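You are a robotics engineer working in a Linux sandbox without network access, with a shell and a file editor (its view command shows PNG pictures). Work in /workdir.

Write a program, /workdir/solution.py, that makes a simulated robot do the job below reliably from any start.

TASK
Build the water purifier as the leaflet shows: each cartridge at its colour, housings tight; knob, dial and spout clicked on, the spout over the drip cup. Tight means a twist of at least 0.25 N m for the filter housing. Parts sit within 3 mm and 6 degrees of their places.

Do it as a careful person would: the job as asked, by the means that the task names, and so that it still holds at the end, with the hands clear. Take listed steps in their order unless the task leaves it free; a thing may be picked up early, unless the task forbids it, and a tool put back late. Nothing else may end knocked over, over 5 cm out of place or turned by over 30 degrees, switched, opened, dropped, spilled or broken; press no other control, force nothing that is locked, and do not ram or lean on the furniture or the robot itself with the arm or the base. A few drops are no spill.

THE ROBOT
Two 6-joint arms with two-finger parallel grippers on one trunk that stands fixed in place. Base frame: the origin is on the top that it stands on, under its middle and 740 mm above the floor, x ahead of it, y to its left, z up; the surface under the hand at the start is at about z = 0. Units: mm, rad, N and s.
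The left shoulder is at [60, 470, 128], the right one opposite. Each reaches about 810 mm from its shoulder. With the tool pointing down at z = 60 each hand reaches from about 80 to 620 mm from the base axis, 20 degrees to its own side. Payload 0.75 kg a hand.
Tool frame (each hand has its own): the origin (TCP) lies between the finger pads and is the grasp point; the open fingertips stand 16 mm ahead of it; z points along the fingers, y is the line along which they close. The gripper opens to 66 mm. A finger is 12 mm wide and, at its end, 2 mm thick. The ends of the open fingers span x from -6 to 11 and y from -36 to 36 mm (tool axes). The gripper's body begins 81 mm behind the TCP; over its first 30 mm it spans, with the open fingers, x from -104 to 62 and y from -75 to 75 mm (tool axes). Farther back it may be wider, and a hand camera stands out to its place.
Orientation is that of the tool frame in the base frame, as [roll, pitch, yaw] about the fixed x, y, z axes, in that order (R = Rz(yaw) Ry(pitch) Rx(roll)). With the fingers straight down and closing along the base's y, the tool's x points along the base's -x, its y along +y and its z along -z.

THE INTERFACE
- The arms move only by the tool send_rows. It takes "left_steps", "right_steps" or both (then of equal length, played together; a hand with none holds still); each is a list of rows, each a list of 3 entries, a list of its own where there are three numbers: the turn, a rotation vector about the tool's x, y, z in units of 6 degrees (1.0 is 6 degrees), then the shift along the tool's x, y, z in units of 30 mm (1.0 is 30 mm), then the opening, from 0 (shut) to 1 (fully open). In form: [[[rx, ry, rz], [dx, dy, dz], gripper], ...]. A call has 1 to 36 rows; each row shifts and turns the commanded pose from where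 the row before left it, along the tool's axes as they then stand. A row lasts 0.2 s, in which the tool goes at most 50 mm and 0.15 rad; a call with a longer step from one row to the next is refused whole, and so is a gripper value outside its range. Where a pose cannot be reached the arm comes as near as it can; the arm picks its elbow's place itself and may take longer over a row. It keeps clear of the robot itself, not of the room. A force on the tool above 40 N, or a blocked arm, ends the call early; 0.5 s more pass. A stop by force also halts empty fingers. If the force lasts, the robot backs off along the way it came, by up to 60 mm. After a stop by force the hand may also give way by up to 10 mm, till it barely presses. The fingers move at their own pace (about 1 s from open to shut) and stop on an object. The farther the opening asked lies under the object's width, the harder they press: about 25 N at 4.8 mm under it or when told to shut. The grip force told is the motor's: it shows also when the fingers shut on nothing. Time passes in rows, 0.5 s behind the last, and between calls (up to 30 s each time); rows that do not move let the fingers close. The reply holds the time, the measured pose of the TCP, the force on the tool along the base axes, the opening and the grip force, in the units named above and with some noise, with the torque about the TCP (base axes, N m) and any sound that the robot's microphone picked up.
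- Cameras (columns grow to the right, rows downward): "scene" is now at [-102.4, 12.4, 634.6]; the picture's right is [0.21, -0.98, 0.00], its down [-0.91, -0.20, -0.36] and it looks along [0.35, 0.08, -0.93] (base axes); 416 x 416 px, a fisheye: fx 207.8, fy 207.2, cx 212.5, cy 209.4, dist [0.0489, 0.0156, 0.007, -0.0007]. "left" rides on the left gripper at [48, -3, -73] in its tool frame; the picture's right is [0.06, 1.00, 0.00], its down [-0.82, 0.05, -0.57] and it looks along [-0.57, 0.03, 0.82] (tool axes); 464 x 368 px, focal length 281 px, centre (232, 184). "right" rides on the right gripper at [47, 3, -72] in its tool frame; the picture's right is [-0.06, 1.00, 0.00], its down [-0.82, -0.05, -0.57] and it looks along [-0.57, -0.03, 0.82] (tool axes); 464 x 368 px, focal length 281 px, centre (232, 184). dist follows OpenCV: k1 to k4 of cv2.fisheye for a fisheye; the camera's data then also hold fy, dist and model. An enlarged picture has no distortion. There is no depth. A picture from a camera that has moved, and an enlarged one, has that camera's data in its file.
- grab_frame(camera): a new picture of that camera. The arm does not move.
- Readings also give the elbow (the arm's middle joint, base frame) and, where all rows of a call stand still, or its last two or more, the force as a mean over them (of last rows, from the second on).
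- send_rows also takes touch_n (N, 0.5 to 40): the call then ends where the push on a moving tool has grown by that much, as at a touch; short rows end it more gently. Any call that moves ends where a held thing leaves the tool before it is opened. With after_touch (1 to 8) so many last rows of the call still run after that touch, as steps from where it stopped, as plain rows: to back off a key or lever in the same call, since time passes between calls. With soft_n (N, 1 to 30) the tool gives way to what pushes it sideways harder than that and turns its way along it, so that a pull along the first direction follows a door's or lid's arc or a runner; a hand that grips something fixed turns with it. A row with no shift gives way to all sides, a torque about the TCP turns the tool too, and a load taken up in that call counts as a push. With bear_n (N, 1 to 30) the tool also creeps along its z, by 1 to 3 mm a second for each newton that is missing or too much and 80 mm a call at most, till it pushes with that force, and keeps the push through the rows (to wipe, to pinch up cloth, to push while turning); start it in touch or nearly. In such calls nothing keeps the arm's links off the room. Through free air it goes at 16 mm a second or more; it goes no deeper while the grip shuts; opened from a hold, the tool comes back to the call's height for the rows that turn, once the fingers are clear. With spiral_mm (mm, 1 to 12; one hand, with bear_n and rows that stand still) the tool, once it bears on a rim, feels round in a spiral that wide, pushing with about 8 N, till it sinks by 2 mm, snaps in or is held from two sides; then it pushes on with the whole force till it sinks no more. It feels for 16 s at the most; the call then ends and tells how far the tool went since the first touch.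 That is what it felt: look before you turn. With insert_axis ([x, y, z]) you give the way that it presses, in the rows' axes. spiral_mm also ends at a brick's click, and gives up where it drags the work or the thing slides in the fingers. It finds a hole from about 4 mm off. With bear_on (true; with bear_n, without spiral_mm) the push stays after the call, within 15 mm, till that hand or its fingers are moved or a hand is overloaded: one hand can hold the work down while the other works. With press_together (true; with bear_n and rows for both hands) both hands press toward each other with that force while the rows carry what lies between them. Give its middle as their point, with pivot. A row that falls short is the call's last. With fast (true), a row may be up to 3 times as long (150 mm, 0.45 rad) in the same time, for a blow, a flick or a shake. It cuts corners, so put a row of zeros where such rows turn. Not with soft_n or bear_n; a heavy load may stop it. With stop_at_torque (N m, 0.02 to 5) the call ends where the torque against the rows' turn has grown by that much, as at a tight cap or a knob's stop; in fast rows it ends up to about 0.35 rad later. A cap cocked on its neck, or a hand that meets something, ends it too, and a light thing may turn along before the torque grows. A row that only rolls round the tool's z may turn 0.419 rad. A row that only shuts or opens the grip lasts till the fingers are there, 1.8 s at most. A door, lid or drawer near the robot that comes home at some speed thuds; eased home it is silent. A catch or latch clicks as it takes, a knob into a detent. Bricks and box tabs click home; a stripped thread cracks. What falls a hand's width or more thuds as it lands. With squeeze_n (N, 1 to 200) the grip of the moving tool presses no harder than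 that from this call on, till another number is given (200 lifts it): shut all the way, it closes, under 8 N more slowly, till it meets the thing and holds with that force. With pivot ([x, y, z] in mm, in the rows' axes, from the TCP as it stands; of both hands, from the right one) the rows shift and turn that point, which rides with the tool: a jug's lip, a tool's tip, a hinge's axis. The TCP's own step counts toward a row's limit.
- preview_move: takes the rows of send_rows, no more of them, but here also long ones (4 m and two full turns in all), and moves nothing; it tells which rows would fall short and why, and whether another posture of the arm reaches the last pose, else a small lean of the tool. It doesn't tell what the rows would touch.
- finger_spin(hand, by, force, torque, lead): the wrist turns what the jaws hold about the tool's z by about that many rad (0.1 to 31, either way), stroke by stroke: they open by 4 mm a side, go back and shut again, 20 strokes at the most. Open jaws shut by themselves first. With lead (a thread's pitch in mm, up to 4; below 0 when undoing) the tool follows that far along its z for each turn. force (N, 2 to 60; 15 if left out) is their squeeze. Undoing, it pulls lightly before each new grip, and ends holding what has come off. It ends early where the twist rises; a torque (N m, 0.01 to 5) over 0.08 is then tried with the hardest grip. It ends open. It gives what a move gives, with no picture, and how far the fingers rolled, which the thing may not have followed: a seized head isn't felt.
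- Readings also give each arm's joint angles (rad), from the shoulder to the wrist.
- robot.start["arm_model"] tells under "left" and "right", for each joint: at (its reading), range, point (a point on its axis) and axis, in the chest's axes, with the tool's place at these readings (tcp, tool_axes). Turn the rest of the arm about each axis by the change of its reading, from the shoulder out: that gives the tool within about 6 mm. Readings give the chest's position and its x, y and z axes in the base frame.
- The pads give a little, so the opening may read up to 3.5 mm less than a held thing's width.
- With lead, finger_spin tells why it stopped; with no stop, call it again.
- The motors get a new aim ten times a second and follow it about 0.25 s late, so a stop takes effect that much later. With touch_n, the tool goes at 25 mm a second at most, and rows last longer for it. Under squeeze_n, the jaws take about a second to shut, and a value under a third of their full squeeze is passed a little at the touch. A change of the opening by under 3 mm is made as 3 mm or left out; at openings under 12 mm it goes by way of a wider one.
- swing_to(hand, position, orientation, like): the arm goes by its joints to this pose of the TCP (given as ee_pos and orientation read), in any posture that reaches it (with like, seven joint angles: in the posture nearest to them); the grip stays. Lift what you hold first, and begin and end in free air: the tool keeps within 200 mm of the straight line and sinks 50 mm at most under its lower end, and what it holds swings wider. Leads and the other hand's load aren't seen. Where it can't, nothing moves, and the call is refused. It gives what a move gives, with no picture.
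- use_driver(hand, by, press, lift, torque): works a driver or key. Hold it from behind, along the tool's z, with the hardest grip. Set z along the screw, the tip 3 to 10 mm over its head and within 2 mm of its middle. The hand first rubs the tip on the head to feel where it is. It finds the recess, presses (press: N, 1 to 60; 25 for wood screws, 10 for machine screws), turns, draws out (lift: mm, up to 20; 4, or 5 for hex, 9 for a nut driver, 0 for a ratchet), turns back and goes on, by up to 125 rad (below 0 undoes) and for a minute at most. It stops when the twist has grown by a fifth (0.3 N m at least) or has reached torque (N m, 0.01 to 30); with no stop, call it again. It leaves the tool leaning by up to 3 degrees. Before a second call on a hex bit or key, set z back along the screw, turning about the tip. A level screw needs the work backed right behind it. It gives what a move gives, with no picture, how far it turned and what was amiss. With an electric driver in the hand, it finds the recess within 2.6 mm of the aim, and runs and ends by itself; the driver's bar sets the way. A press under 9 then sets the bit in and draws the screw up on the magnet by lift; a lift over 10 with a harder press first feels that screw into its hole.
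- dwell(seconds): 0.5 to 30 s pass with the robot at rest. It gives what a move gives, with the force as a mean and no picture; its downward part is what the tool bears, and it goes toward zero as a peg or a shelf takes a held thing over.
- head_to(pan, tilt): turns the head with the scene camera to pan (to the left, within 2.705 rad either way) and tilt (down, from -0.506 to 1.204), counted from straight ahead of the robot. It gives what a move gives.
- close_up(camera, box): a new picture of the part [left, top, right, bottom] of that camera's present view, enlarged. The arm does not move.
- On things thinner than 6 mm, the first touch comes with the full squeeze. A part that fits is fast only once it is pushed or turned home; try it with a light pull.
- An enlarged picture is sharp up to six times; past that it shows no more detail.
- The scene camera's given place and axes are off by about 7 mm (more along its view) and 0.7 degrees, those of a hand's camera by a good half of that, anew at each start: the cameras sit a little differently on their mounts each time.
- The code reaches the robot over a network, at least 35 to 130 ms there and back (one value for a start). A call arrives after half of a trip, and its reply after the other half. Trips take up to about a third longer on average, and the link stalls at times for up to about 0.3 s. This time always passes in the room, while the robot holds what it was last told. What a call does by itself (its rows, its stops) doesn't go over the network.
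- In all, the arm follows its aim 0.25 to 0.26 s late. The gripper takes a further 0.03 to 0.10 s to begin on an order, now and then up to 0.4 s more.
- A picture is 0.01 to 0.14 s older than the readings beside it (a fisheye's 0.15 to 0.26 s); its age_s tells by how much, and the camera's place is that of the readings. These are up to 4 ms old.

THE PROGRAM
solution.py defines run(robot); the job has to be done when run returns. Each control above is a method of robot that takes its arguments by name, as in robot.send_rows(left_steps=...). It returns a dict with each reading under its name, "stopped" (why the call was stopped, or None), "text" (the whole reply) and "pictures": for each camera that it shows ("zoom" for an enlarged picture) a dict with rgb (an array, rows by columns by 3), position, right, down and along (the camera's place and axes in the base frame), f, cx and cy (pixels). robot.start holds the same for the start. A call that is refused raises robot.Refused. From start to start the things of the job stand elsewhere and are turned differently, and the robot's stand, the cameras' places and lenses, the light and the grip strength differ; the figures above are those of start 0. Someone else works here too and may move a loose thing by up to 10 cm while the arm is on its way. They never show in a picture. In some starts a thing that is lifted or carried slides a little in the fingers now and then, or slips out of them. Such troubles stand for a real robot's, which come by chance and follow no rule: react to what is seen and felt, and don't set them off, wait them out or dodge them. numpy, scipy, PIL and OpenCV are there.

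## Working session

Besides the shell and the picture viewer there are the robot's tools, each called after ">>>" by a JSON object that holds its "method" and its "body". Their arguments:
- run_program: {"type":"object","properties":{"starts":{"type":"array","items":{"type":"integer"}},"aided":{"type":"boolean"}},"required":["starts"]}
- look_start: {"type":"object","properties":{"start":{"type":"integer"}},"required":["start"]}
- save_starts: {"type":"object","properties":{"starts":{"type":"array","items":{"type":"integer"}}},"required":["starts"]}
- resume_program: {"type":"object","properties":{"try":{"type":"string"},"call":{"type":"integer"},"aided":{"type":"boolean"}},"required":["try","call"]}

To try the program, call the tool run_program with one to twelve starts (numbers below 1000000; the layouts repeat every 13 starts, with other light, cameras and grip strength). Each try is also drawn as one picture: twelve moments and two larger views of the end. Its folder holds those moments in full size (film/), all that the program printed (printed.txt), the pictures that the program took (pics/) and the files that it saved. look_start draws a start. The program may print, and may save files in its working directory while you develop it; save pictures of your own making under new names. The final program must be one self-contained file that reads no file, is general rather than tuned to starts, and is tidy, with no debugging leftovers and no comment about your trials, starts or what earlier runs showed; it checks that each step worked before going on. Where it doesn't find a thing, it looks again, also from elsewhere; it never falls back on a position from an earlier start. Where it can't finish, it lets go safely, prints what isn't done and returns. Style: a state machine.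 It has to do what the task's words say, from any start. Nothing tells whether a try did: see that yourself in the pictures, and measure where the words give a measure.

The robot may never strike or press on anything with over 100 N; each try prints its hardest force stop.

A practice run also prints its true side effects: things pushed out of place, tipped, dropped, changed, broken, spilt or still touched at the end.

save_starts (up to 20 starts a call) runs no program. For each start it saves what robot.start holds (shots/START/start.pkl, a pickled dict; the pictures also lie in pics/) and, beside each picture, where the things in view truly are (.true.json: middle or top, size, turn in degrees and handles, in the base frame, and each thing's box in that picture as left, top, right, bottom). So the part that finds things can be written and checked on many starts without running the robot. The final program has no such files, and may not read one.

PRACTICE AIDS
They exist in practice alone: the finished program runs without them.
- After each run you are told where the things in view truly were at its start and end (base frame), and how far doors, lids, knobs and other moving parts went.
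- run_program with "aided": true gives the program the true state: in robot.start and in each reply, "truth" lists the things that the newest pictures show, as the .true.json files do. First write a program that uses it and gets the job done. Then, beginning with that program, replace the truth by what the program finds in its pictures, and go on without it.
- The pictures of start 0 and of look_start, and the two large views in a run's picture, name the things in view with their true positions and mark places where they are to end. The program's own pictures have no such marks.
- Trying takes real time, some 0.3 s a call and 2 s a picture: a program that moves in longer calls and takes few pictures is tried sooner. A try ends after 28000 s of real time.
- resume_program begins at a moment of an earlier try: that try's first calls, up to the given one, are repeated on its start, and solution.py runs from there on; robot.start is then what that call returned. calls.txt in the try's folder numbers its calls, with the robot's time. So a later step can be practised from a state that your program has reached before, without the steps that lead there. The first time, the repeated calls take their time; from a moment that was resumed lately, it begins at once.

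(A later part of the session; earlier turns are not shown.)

```bash
cd /workdir; for k in 52 56 58 61; do echo "=========== $k"; grep -v 'search\|^left\|^right\|^head\|seek\|^screw\|^twist' runs/043_start$k/log.txt | cut -c1-160 | awk '/PLAN sealing/{f=1} /PLAN sediment/{f=0} f' | grep -v '^--\|^base found' | head -60; done
```

```text
=========== 52
PLAN sealing ring 1 left merit 1.05 seat leans 8 8 from [375.54 317.55  13.96] truth [ 3.2 -1.8 -0.5  0.1  0. ]
sight sealing ring 1 found 0.96/0.96 vis 0.71 [ 0.04  0.21  0.   -2.47  0.9  -0.56] truth [ 0.7 -0.9 -1.1  0.3  0. ]
grasp err 0.8 opening 4.2 force 29.9 shift [ 1.23 -0.77  1.28]
grip 0.97/0.97 vis 0.54 [-1.47  1.74  1.09 -1.07 -0.29  0.83] opening 4.2 truth [ 1.8 -0.7 -0.5  2.3  2. ] before [ 0.6  0.3 -0.7  0.2  2. ]
   ! 74 stopped in row 15 (left hand): the held thing left the tool; the commanded pose is now the measured one []
TROUBLE bring the left arm was stopped: stopped in row 15 (left hand): the held thing left the tool; the commanded pose is now the measured one
BENCH off [('sealing ring 1', array([-11. ,   0. ,  11.8,  57.5,  24. ]))]
PLAN sealing ring 1 left merit 0.57 seat leans 50 8 from [351.14 -43.74  50.46] truth [-11.    0.   11.8  57.5  24. ]
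sight sealing ring 1 found 0.29/0.29 vis 0.85 [15.99 13.45  8.12  0.57  9.12 -4.52] truth [-10.1   8.4   7.9  39.8  24. ]
TROUBLE locate the sealing ring 1 is not where it was
   ! 94 None ["left hand out of reach, approached as far as the arm can: row 6 (row 6: the arm would meet the robot's body; short by 4.0 mm and 0.0 rad)"]
TROUBLE retreat the left arm was stopped: out of reach
PLAN sealing ring 1 right merit 1.33 seat leans 26 0 from [356.89 -43.33  41.29] truth [-4.2 -1.2  3.5 25.8 24. ]
sight sealing ring 1 found 0.97/0.97 vis 0.71 [-1.15  2.    0.    3.98 -0.87 -4.12] truth [-0.2 -2.  -0.5 23.5 24. ]
grasp err 5.2 opening 0.0 force 23.1 shift [ 4.45 -5.86  0.34]
TROUBLE grasp the sealing ring 1 is not in the fingers
PLAN sealing ring 1 right merit 1.33 seat leans 26 0 from [356.89 -43.29  41.28] truth [-4.2 -1.1  3.5 25.9 24. ]
sight sealing ring 1 found 0.96/0.96 vis 0.62 [-1.53  1.77 -0.01  3.96 -0.88 -4.44] truth [-0.2 -2.  -0.9 23.6 24. ]
grasp err 5.0 opening 0.0 force 23.0 shift [ 3.76 -1.49  0.39]
TROUBLE grasp the sealing ring 1 is not in the fingers
PLAN sealing ring 1 left merit 1.03 (array([250., 380.]), np.float64(0.0)) leans 47 0 from [358.04 -41.49  42.55] truth [-6.9 -1.1  5.3 46.9 21. ]
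sight sealing ring 1 found 0.99/0.99 vis 0.49 [17.48 23.33  3.32  5.63  0.13 -6.49] truth [-0.4 -1.7 -0.6 20.9 21. ]
PLAN sealing ring 1 right merit 0.11 seat leans 36 16 from [363.67 -41.36  36.06] truth [-0.4 -1.7 -0.6 20.9 21. ]
sight sealing ring 1 found 0.96/0.96 vis 0.55 [ 0.04 -0.26  0.01 -0.66 -0.68 -0.72] truth [-1.1 -2.4 -1.3 21.2 21. ]
grasp err 4.0 opening 0.0 force 22.7 shift [-5.04  6.22 -1.27]
TROUBLE grasp the sealing ring 1 is not in the fingers
PLAN sealing ring 1 right merit 0.68 seat leans 45 0 from [359.14 -41.68  41.34] truth [-5.7 -0.2  4.1 45.2 21. ]
sight sealing ring 1 found 0.59/0.59 vis 0.41 [16.21 22.18  3.2   6.32 -3.22 -7.44] truth [ 1.4 -4.1 -2.7 19.2 21. ]
PLAN sealing ring 1 right merit -3.63 seat leans 19 0 from [365.45 -44.9   33.9 ] truth [ 1.4 -4.1 -2.7 19.2 21. ]
sight sealing ring 1 found 0.97/0.97 vis 0.43 [ 6.7  -0.98  0.67 -2.16  3.37  1.9 ] truth [-0.8 -1.  -0.9 20.6 21. ]
grasp err 5.4 opening 0.0 force 23.2 shift [-5.62  5.77 -0.77]
TROUBLE grasp the sealing ring 1 is not in the fingers
PLAN sealing ring 1 right merit 0.88 seat leans 41 0 from [359.23 -41.64  41.32] truth [-5.5 -0.2  4.2 41.1 20. ]
sight sealing ring 1 found 0.93/0.93 vis 0.58 [23.37 16.03  1.    2.54  0.1  -6.96] truth [-2.3 -1.  -2.3 21.8 20. ]
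PLAN sealing ring 1 left merit -1.35 seat leans 48 31 from [361.77 -41.53  34.35] truth [-2.3 -1.  -2.3 21.8 20. ]
sight sealing ring 1 found 0.93/0.93 vis 0.59 [-0.    0.71  0.    1.29 -0.42  1.48] truth [-1.  -1.4 -0.8 21.1 20. ]
grasp err 0.6 opening 4.0 force 30.3 shift [ 0.75  0.74 -0.69]
grip 1.00/1.00 vis 0.45 [  1.73 -13.37   3.1    1.23  -1.16   1.59] opening 4.0 truth [-0.1 -3.  -3.2 19.  20. ] before [-1.6 -4.  -2.4 20.7 20. ]
grip 1.00/1.00 vis 0.45 [-0.58  2.56  1.58 -2.02  0.89 -0.69] opening 3.8 truth [-2.1  0.1 -1.7  2.6  3. ] before [-2.6 -2.5 -0.5  0.2  3. ]
hook 0.9862678749149075 [ 1.21 -0.06 10.74] [0.4, -1.9, -0.7] side [ 0.79 -0.61  0.  ]
sight sealing ring 1 found 1.00/1.00 vis 0.17 [-0.12 -0.   -0.   -0.2  -0.63 -0.67] truth [-2.4 -0.3 -1.8  0.2  0. ]
TRUTH sealing ring 1 [-116.   34.] z[26.0, 31.0] tilt 0 yaw 5 base [273.0, 33.0, 28.0] 156.0
PLAN sealing ring 2 left merit 1.29 seat leans 0 0 from [358.75 406.13  13.99] truth [ 4.5 -1.  -0.5  0.1  0. ]
sight sealing ring 2 found 0.95/0.95 vis 0.68 [-0.15  0.31  0.01 -3.34  0.58 -0.59] truth [ 1.2 -0.4 -1.1  0.3  0. ]
grasp err 1.0 opening 4.8 force 30.3 shift [ 0.82 -1.11  1.51]
grip 0.93/0.93 vis 0.53 [ 0.33  0.66 -0.37  0.51 -0.5   0.46] opening 5.0 truth [ 1.5 -0.8  0.1  0.5  0. ] before [ 2.3 -0.5  0.7  0.3  0. ]
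grip 0.94/0.94 vis 0.53 [ 0.   -0.43 -0.06  0.1  -0.2   0.23] opening 5.0 truth [-0.  -1.4 -1.1  0.6  1. ] before [ 0.2 -1.4 -0.9  0.1  1. ]
hook 0.7805024420594788 [-0.88  0.06  9.8 ] [2.2, 1.3, -0.2] side [-0.91 -0.41  0.  ]
sight sealing ring 2 found 1.00/1.00 vis 0.24 [ 0.16  0.14 -0.   -0.25  0.28 -1.17] truth [ 0.4 -0.3 -1.4  0.3  0. ]
TRUTH sealing ring 2 [-116.   34.] z[26.0, 31.0] tilt 0 yaw 5 ; [-31.  35.] z[26.0, 31.0] tilt 0 yaw -284 base [273.0, 33.0, 28.0] 156.0
PLAN sealing ring 3 left merit 1.00 seat leans 0 0 from [342.1  495.09  13.99] truth [ 6.1  0.2 -0.5  0.1  0. ]
sight sealing ring 3 found 0.97/0.97 vis 0.67 [-0.19  0.28  0.   -4.07 -0.16 -0.75] truth [ 2.   0.  -1.3  0.3  0. ]
grasp err 0.7 opening 4.5 force 30.3 shift [-0.36  0.36  0.14]
grip 0.99/0.99 vis 0.52 [ 0.34  0.01 -0.33  0.52 -0.91 -0.5 ] opening 4.5 truth [ 1.3  0.3 -0.4  0.7  0. ] before [ 1.9  1.2 -0.8  0.7  0. ]
grip 0.99/0.99 vis 0.52 [ 0.01 -0.02 -0.01  0.01  0.18 -0.03] opening 4.5 truth [ 0.4 -0.2  0.1  0.3  1. ] before [ 0.2 -0.3  0.   0.3  1. ]
hook 0.5199678192409097 [-0.51 -0.13 11.04] [3.1, -0.6, 1.9] side [-0.93 -0.38  0.  ]
sight sealing ring 3 found 1.00/1.00 vis 0.26 [ 0.1   0.26 -0.    0.05  0.61 -1.26] truth [ 0.7 -0.2 -1.   0.3  0. ]
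TRUTH sealing ring 3 [-116.   34.] z[26.0, 31.0] tilt 0 yaw 5 ; [-31.  35.] z[26.0, 31.0] tilt 0 yaw -284 ; [53. 35.] z[26.0, 31.0] tilt 0 yaw -303 base [273.0,
=========== 56
PLAN sealing ring 1 left merit 1.45 seat leans 0 0 from [345.45 227.99  13.94] truth [ 2.2 -1.3 -0.6  0.1  0. ]
sight sealing ring 1 found 0.93/0.93 vis 0.71 [-0.    0.27  0.01  1.22  0.69 -0.24] truth [ 3.5 -0.6 -0.8  0.3  0. ]
grasp err 0.6 opening 4.9 force 28.3 shift [ 1.49 -0.49  0.4 ]
grip 0.97/0.97 vis 0.54 [ 0.13  0.32  0.17 -0.07 -0.69 -0.03] opening 4.9 truth [ 4.1 -0.3 -0.4  0.4  0. ] before [ 4.5  0.3 -0.4  0.3  0. ]
grip 0.99/0.99 vis 0.54 [ 0.27 -0.04 -0.46  0.49 -0.09  0.24] opening 4.9 truth [ 3.1 -0.6 -1.3  0.6  1. ] before [ 3.6 -1.1 -0.9  0.6  1. ]
hook 0.8302568368128234 [-1.57  0.57 10.22] [1.3, 4.4, -0.1] side [-0.76 -0.65  0.  ]
sight sealing ring 1 found 1.00/1.00 vis 0.23 [-0.14  0.19  0.    0.23 -0.04 -0.86] truth [ 2.7 -0.2 -1.3  0.2  0. ]
TRUTH sealing ring 1 [-115.   33.] z[26.0, 31.0] tilt 0 yaw 1 base [368.0, -38.0, 28.0] -89.0
PLAN sealing ring 2 left merit 1.05 seat leans 8 8 from [328.21 315.91  13.98] truth [ 2.7 -1.3 -0.5  0.1  0. ]
sight sealing ring 2 found 0.96/0.96 vis 0.74 [-0.05  0.21 -0.01  2.04  1.41 -0.16] truth [ 4.7  0.1 -0.7  0.3  0. ]
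grasp err 0.9 opening 0.0 force 21.8 shift [0.29 0.54 1.39]
TROUBLE grasp the sealing ring 2 is not in the fingers
BENCH off [('sealing ring 2', array([-1.3, -7. ,  7.6,  0.3,  0. ]))]
PLAN sealing ring 2 left merit 1.07 seat leans 8 8 from [305.49 399.    22.08] truth [-1.3 -7.   7.6  0.3  0. ]
sight sealing ring 2 found 0.99/0.99 vis 0.11 [-0.79  1.61 -0.03  6.3   6.97 -5.93] truth [ 5.  -0.   1.6  1.9  0. ]
grasp err 0.4 opening 0.0 force 21.6 shift [-0.16  1.34 -0.6 ]
TROUBLE grasp the sealing ring 2 is not in the fingers
BENCH off [('sealing ring 2', array([-2.8, -7.8,  9.8,  0.6,  0. ]))]
PLAN sealing ring 2 left merit 1.07 seat leans 8 8 from [300.04 397.16  24.29] truth [-2.8 -7.8  9.8  0.6  0. ]
sight sealing ring 2 found 0.99/0.99 vis 0.17 [-3.03  0.36 -0.22  7.38  8.2  -6.66] truth [4.6 0.5 3.1 3.2 0. ]
grasp err 0.8 opening 0.0 force 22.2 shift [-0.26 -0.12  0.07]
TROUBLE grasp the sealing ring 2 is not in the fingers
BENCH off [('sealing ring 2', array([-2.8, -7.8,  9.8,  0.6,  0. ]))]
PLAN sealing ring 2 left merit 1.07 seat leans 7 8 from [299.99 397.17  24.31] truth [-2.8 -7.8  9.8  0.6  0. ]
sight sealing ring 2 found 1.00/1.00 vis 0.17 [-3.34  0.14 -0.13  7.33  8.05 -6.59] truth [4.5 0.4 3.2 3.5 0. ]
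grasp err 0.7 opening 0.0 force 22.6 shift [ 0.13 -0.75  0.05]
TROUBLE grasp the sealing ring 2 is not in the fingers
BENCH off [('sealing ring 2', array([-2.8, -7.8,  9.8,  0.6,  0. ]))]
PLAN sealing ring 2 left merit 1.07 seat leans 7 8 from [300.01 397.17  24.29] truth [-2.8 -7.8  9.8  0.6  0. ]
sight sealing ring 2 found 0.99/0.99 vis 0.19 [-3.49 -0.43 -0.15  7.24  8.22 -6.34] truth [4.4 0.5 3.5 3.5 0. ]
grasp err 0.8 opening 0.0 force 21.8 shift [ 0.09 -1.23  0.34]
TROUBLE grasp the sealing ring 2 is not in the fingers
BENCH off [('sealing ring 2', array([-2.8, -7.8,  9.8,  0.6,  0. ]))]
PLAN sealing ring 2 left merit 1.07 seat leans 7 8 from [299.99 397.17  24.31] truth [-2.8 -7.8  9.8  0.6  0. ]
sight sealing ring 2 found 0.99/0.99 vis 0.17 [-2.78  0.43 -0.11  7.41  8.12 -6.46] truth [4.6 0.4 3.3 3.  0. ]
grasp err 0.9 opening 0.0 force 21.4 shift [ 0.14  0.16 -0.06]
TROUBLE grasp the sealing ring 2 is not in the fingers
BENCH off [('sealing ring 2', array([-2.8, -7.8,  9.8,  0.5,  0. ]))]
PLAN sealing ring 2 left merit 1.07 seat leans 8 8 from [300.02 397.17  24.3 ] truth [-2.8 -7.8  9.8  0.5  0. ]
sight sealing ring 2 found 0.99/0.99 vis 0.17 [-4.08 -1.29 -0.1   7.57  7.86 -5.92] truth [4.7 0.2 3.9 4.1 0. ]
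grasp err 0.8 opening 0.0 force 21.7 shift [-1.13  0.15 -1.07]
TROUBLE grasp the sealing ring 2 is not in the fingers
PLAN sealing ring 2 left merit 1.05 seat leans 8 8 from [327.06 315.13  13.96] truth [ 2.5 -1.  -0.5  0.1  0. ]
sight sealing ring 2 found 0.97/0.97 vis 0.76 [-0.21  0.53  0.    1.82  1.41  0.19] truth [ 4.4  0.4 -0.3  0.6  0. ]
grasp err 0.8 opening 4.5 force 27.5 shift [0.55 0.16 0.17]
   ! 255 stopped in row 3 (left hand): the held thing left the tool; the commanded pose is now the measured one []
TROUBLE lift the left arm was stopped: stopped in row 3 (left hand): the held thing left the tool; the commanded pose is now the measured one
PLAN sealing ring 2 left merit 1.05 seat leans 8 8 from [318.66 316.6   13.96] truth [ 3.1 -1.5 -0.5  0.   0. ]
sight sealing ring 2 found 0.96/0.96 vis 0.72 [-0.2   0.75  0.    1.53  1.46  0.23] truth [ 4.7 -0.  -0.3  0.8  0. ]
grasp err 0.5 opening 0.0 force 21.6 shift [-0.02 -0.29  0.  ]
TROUBLE grasp the sealing ring 2 is not in the fingers
BENCH off [('sealing ring 2', array([-2.7, -7.9,  9.8,  0.5,  0. ]))]
PLAN sealing ring 2 left merit 1.07 seat leans 8 8 from [300.14 397.11  24.29] truth [-2.7 -7.9  9.8  0.5  0. ]
sight sealing ring 2 found 0.97/0.97 vis 0.17 [-2.41  1.24 -0.18  7.31  8.27 -6.53] truth [4.7 0.5 3.3 3.  0. ]
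grasp err 0.8 opening 0.0 force 21.4 shift [ 0.25 -0.4   0.  ]
TROUBLE grasp the sealing ring 2 is not in the fingers
BENCH off [('sealing ring 2', array([ -9.7, -11.3,  17.3,  79.8,   0. ]))]
PLAN sealing ring 2 left merit 1.05 seat leans 8 8 from [311.21 403.96  13.94] truth [ 8.4 -1.  -0.6  0.1  0. ]
sight sealing ring 2 found 0.97/0.97 vis 0.78 [-0.16  0.31 -0.   -2.48  2.17 -0.02] truth [ 5.9  1.1 -0.6  0.4  0. ]
grasp err 0.4 opening 4.5 force 28.0 shift [ 1.58 -0.81  0.33]
=========== 58
PLAN sealing ring 1 left merit 1.45 seat leans 0 0 from [386.01 212.19  13.98] truth [-0.8 -0.9 -0.5  0.   0. ]
sight sealing ring 1 found 0.90/0.90 vis 0.79 [ 0.04 -0.02  0.    2.81  0.61  0.18] truth [ 2.  -0.3 -0.3  0.   0. ]
grasp err 1.0 opening 4.8 force 32.1 shift [ 0.05 -0.13  0.06]
grip 0.98/0.98 vis 0.52 [-0.46  0.06 -0.62  0.37 -1.07  0.04] opening 4.8 truth [ 2.  -0.   0.   0.5  1. ] before [ 3.2  0.3 -0.1  0.1  1. ]
grip 1.00/1.00 vis 0.51 [-0.02 -0.24  0.97 -0.91  0.54  0.15] opening 4.8 truth [ 1.  -0.6 -0.1  0.   0. ] before [-0.3  0.   0.   0.3  0. ]
hook 0.3721714603478157 [ 0.2  -0.79 10.85] [4.2, -0.2, -0.5] side [-0.75 -0.66  0.  ]
sight sealing ring 1 found 1.00/1.00 vis 0.29 [ 0.11  0.06 -0.   -0.11 -0.46 -0.58] truth [ 1.2 -0.  -0.8  0.1  0. ]
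TRUTH sealing ring 1 [-114.   34.] z[26.0, 31.0] tilt 0 yaw -7 base [387.0, -44.0, 28.0] -82.0
PLAN sealing ring 2 left merit 1.01 seat leans 8 8 from [376.63 301.02  13.94] truth [-1.8 -2.1 -0.6  0.1  0. ]
sight sealing ring 2 found 0.94/0.94 vis 0.72 [-0.   -0.04  0.    4.32  1.43  0.39] truth [ 2.5 -0.6 -0.2  0.   0. ]
grasp err 0.7 opening 4.4 force 32.2 shift [0.92 0.23 0.29]
grip 0.97/0.97 vis 0.52 [-1.03  0.56  0.67 -1.19 -0.92 -0.14] opening 4.4 truth [ 2.7 -0.5  0.1  1.1  1. ] before [ 2.   1.  -0.7  0.2  1. ]
grip 1.00/1.00 vis 0.51 [-0.02 -0.04  0.52 -0.44  0.28  0.22] opening 4.4 truth [ 0.3 -0.7 -0.3  0.4  0. ] before [-0.4 -0.4 -0.2  0.4  0. ]
hook -0.26149417521377477 [ 0.62 -0.27 13.55] [-3.0, 8.8, -2.6] side [-0.72 -0.69  0.  ]
sight sealing ring 2 found 1.00/1.00 vis 0.47 [-11.42   1.18   0.06   0.31  -0.61   7.7 ] truth [ 0.2 -0.9 -0.7 11.4 12. ]
TROUBLE inspect the sealing ring 2 does not sit right
TRUTH sealing ring 2 [-114.   34.] z[26.0, 31.0] tilt 0 yaw -7 ; [-31.  35.] z[27.0, 46.0] tilt 12 yaw -24 base [387.0, -44.0, 28.0] -82.0
PLAN sealing ring 2 left merit -3.87 seat leans 15 8 from [413.14 -10.13  33.84] truth [ 0.2 -0.9 -0.7 11.4 12. ]
sight sealing ring 2 found 0.99/0.99 vis 0.49 [-0.27 -0.06  0.04  0.18 -0.02 -0.15] truth [ 0.4 -0.9 -0.9 11.7 12. ]
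grasp err 2.7 opening 0.0 force 25.2 shift [ -6.74  -3.83 -14.07]
TROUBLE grasp the sealing ring 2 is not in the fingers
BENCH off [('sealing ring 2', array([-8.3, -0.4, 12. ,  2.7,  0. ]))]
PLAN sealing ring 2 right merit 0.95 seat leans 9 8 from [404.75  -9.16  38.51] truth [-8.3 -0.4 12.   2.7  0. ]
sight sealing ring 2 found 1.00/1.00 vis 0.14 [ -0.78   4.46  -0.02   9.42  -0.06 -13.18] truth [ 1.3 -0.4 -1.2  2.3  0. ]
TROUBLE plan no hand can bring the sealing ring 2 to its place
sight sealing ring 2 found 1.00/1.00 vis 0.09 [ 0.11 -0.39  0.    0.9   0.13 -0.88] truth [ 1.2 -0.3 -1.4  0.4  0. ]
TRUTH sealing ring 2 [-114.   34.] z[26.0, 31.0] tilt 0 yaw -7 ; [-31.  35.] z[26.0, 31.0] tilt 0 yaw -21 base [387.0, -44.0, 28.0] -82.0
PLAN sealing ring 3 left merit 1.99 (array([230.,   0.]), np.float64(0.0)) leans 0 0 from [367.41 389.8   13.96] truth [-2.6 -2.2 -0.5  0.   0. ]
sight sealing ring 3 found 0.95/0.95 vis 0.58 [ 0.02  0.07 -0.    6.5   2.09  0.84] truth [ 3.9 -0.2  0.3  0.1  0. ]
grasp err 0.2 opening 4.4 force 31.6 shift [-0.31  0.27 -0.16]
grip 0.95/0.95 vis 0.51 [ 0.09 -0.17  0.31  0.26  0.88 -0.29] opening 4.4 truth [ 3.9 -0.3  0.7  0.4  0. ] before [ 4.2 -1.2  0.3  0.3  0. ]
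grip 1.00/1.00 vis 0.51 [-0.19  0.04  0.25  0.32 -0.33 -0.04] opening 4.4 truth [ 1.4 -0.5 -1.   0.3  0. ] before [ 2.  -0.5 -1.   0.2  0. ]
down to -2 [ 0.03  0.37 -0.54] [-0.5, 2.3, -0.1]
sight sealing ring 3 found 0.95/0.95 vis 0.83 [ 0.74  0.08 -0.   -0.03  0.39 -0.33] truth [ 1.1  0.  -0.8  0.7  0. ]
TRUTH sealing ring 3 [-114.   34.] z[26.0, 31.0] tilt 0 yaw -7 ; [-31.  35.] z[26.0, 31.0] tilt 0 yaw -21 base [387.0, -44.0, 28.0] -82.0
PLAN sealing ring 3 right merit 1.40 seat leans 1 0 from [229.97   0.39  -0.33] truth [ 1.1  0.  -0.8  0.7  0. ]
sight sealing ring 3 found 0.96/0.96 vis 0.89 [-0.47  0.08  0.05  0.09 -0.19  0.45] truth [ 1.2 -0.2 -0.4  0.3  0. ]
grasp err 0.6 opening 4.6 force 32.1 shift [-0.32  0.73 -0.04]
grip 1.00/1.00 vis 0.53 [ 0.13  0.42  0.18 -0.36 -1.32 -0.38] opening 4.6 truth [ 1.   0.3 -0.   0.2  0. ] before [-0.4  0.7 -0.4  0.5  0. ]
grip 0.97/0.97 vis 0.53 [-0.07 -0.01  0.15 -0.16  0.78 -0.29] opening 4.6 truth [ 1.8  0.2 -0.8  0.1  1. ] before [ 2.2 -0.5 -1.1  0.2  1. ]
hook -0.23517369594289708 [ 0.06  0.43 11.87] [-4.8, 0.2, -1.3] side [ 0.75 -0.66  0.  ]
sight sealing ring 3 found 1.00/1.00 vis 0.24 [-0.17  0.53  0.   -0.14 -0.17 -1.09] truth [ 1.   0.3 -1.4  0.6  0. ]
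TRUTH sealing ring 3 [-114.   34.] z[26.0, 31.0] tilt 0 yaw -7 ; [-31.  35.] z[26.0, 31.0] tilt 0 yaw -21 ; [53. 34.] z[26.0, 31.0] tilt 0 yaw -39 base [387.0, 
=========== 61
PLAN sealing ring 1 left merit 0.97 seat leans 0 0 from [426.57 175.61  13.99] truth [ 0.1 -0.7 -0.5  0.   0. ]
sight sealing ring 1 found 0.90/0.90 vis 0.67 [ 0.03 -0.02 -0.    2.03  0.29 -1.45] truth [ 2.1 -0.4 -2.   0.   0. ]
grasp err 0.8 opening 5.0 force 33.1 shift [-0.52  0.24 -0.84]
grip 0.97/0.97 vis 0.53 [-1.72 -1.77 -0.61  0.77 -0.56 -0.81] opening 5.0 truth [ 2.2 -0.9 -1.9  2.6  3. ] before [ 3.4 -1.2 -3.5  0.2  3. ]
grip 0.98/0.98 vis 0.53 [ 0.3  -0.25  0.23 -0.2   0.07 -0.32] opening 5.0 truth [-0.9  2.3 -1.   0.6  0. ] before [-1.1  2.4 -1.2  0.2  0. ]
hook 0.07073215961661287 [ 0.27 -0.49 13.1 ] [5.4, -3.4, 4.3] side [-0.81 -0.59  0.  ]
sight sealing ring 1 found 1.00/1.00 vis 0.26 [-0.01  0.07 -0.    0.38 -0.9  -1.1 ] truth [-0.1  2.1 -1.6  0.1  0. ]
TRUTH sealing ring 1 [-115.   33.] z[26.0, 31.0] tilt 0 yaw -106 base [327.0, -36.0, 28.0] 3.0
PLAN sealing ring 2 left merit 1.34 seat leans 0 0 from [434.21 264.44  13.97] truth [-0.9 -1.9 -0.5  0.1  0. ]
sight sealing ring 2 found 0.90/0.90 vis 0.67 [ 0.01  0.07  0.    3.77  1.18 -1.24] truth [ 2.9 -0.8 -1.8  0.   0. ]
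grasp err 0.2 opening 4.8 force 33.0 shift [-0.88  0.3  -0.09]
grip 0.94/0.94 vis 0.53 [-0.12 -0.13  0.03 -0.06 -0.67  0.19] opening 4.6 truth [ 3.  -0.8 -1.3  0.1  0. ] before [ 3.3 -0.2 -1.1  0.1  0. ]
grip 0.97/0.97 vis 0.54 [-0.19  0.2   0.2  -0.21  0.13  0.07] opening 4.6 truth [-0.3  0.6 -0.8  0.3  0. ] before [-0.6  0.8 -0.9  0.3  0. ]
hook -0.0715569633137342 [-0.15  0.42 11.74] [2.2, 4.3, -1.0] side [-0.88 -0.48  0.  ]
sight sealing ring 2 found 0.95/0.95 vis 0.50 [-8.21  9.38  0.    0.3  -0.4   7.65] truth [ 0.3  0.4 -1.1 12.5 13. ]
TROUBLE inspect the sealing ring 2 does not sit right
TRUTH sealing ring 2 [-115.   33.] z[26.0, 31.0] tilt 0 yaw -106 ; [-31.  35.] z[27.0, 48.0] tilt 13 yaw -126 base [327.0, -36.0, 28.0] 3.0
PLAN sealing ring 2 left merit -3.87 seat leans 12 0 from [298.15  -8.16  33.46] truth [ 0.3  0.4 -1.1 12.5 13. ]
sight sealing ring 2 found 0.90/0.90 vis 0.49 [-0.03  0.11 -0.02  0.01 -0.13  0.11] truth [ 0.3  0.3 -1.  12.6 13. ]
grasp err 3.3 opening 5.0 force 32.9 shift [ 0.09  0.98 -1.15]
grip 0.93/0.93 vis 0.45 [ 7.17 13.29 -1.71 -2.67 -0.45  0.8 ] opening 4.8 truth [ 0.   1.3 -1.7 23.2 24. ] before [ 0.8  3.1  1.7 12.  24. ]
   ! 151 stopped in row 6 (left hand): the held thing left the tool; the commanded pose is now the measured one []
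TROUBLE bring the left arm was stopped: stopped in row 6 (left hand): the held thing left the tool; the commanded pose is now the measured one
PLAN sealing ring 2 right merit -4.37 seat leans 1 0 from [211.28 -13.02  33.18] truth [-3.1  1.6  6.7  1.   0. ]
sight sealing ring 2 found 1.00/1.00 vis 0.08 [-0.07 -3.12  0.    3.03  0.28 -6.21] truth [-0.2  1.8  0.5  4.1  0. ]
   ! 174 stopped in row 1 (right hand): the force on the tool passed its limit at 40 N (the readings are from after the stop); the commanded pose is now the mea
TROUBLE grasp the right arm was stopped: stopped in row 1 (right hand): the force on the tool passed its limit at 40 N (the readings are from after the stop); t
TROUBLE plan no hand can bring the sealing ring 2 to its place
TROUBLE plan no hand can bring the sealing ring 2 to its place
TROUBLE plan no hand can bring the sealing ring 2 to its place
TROUBLE plan no hand can bring the sealing ring 2 to its place
TROUBLE plan no hand can bring the sealing ring 2 to its place
TROUBLE plan no hand can bring the sealing ring 2 to its place
TROUBLE plan no hand can bring the sealing ring 2 to its place
TROUBLE plan no hand can bring the sealing ring 2 to its place
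```

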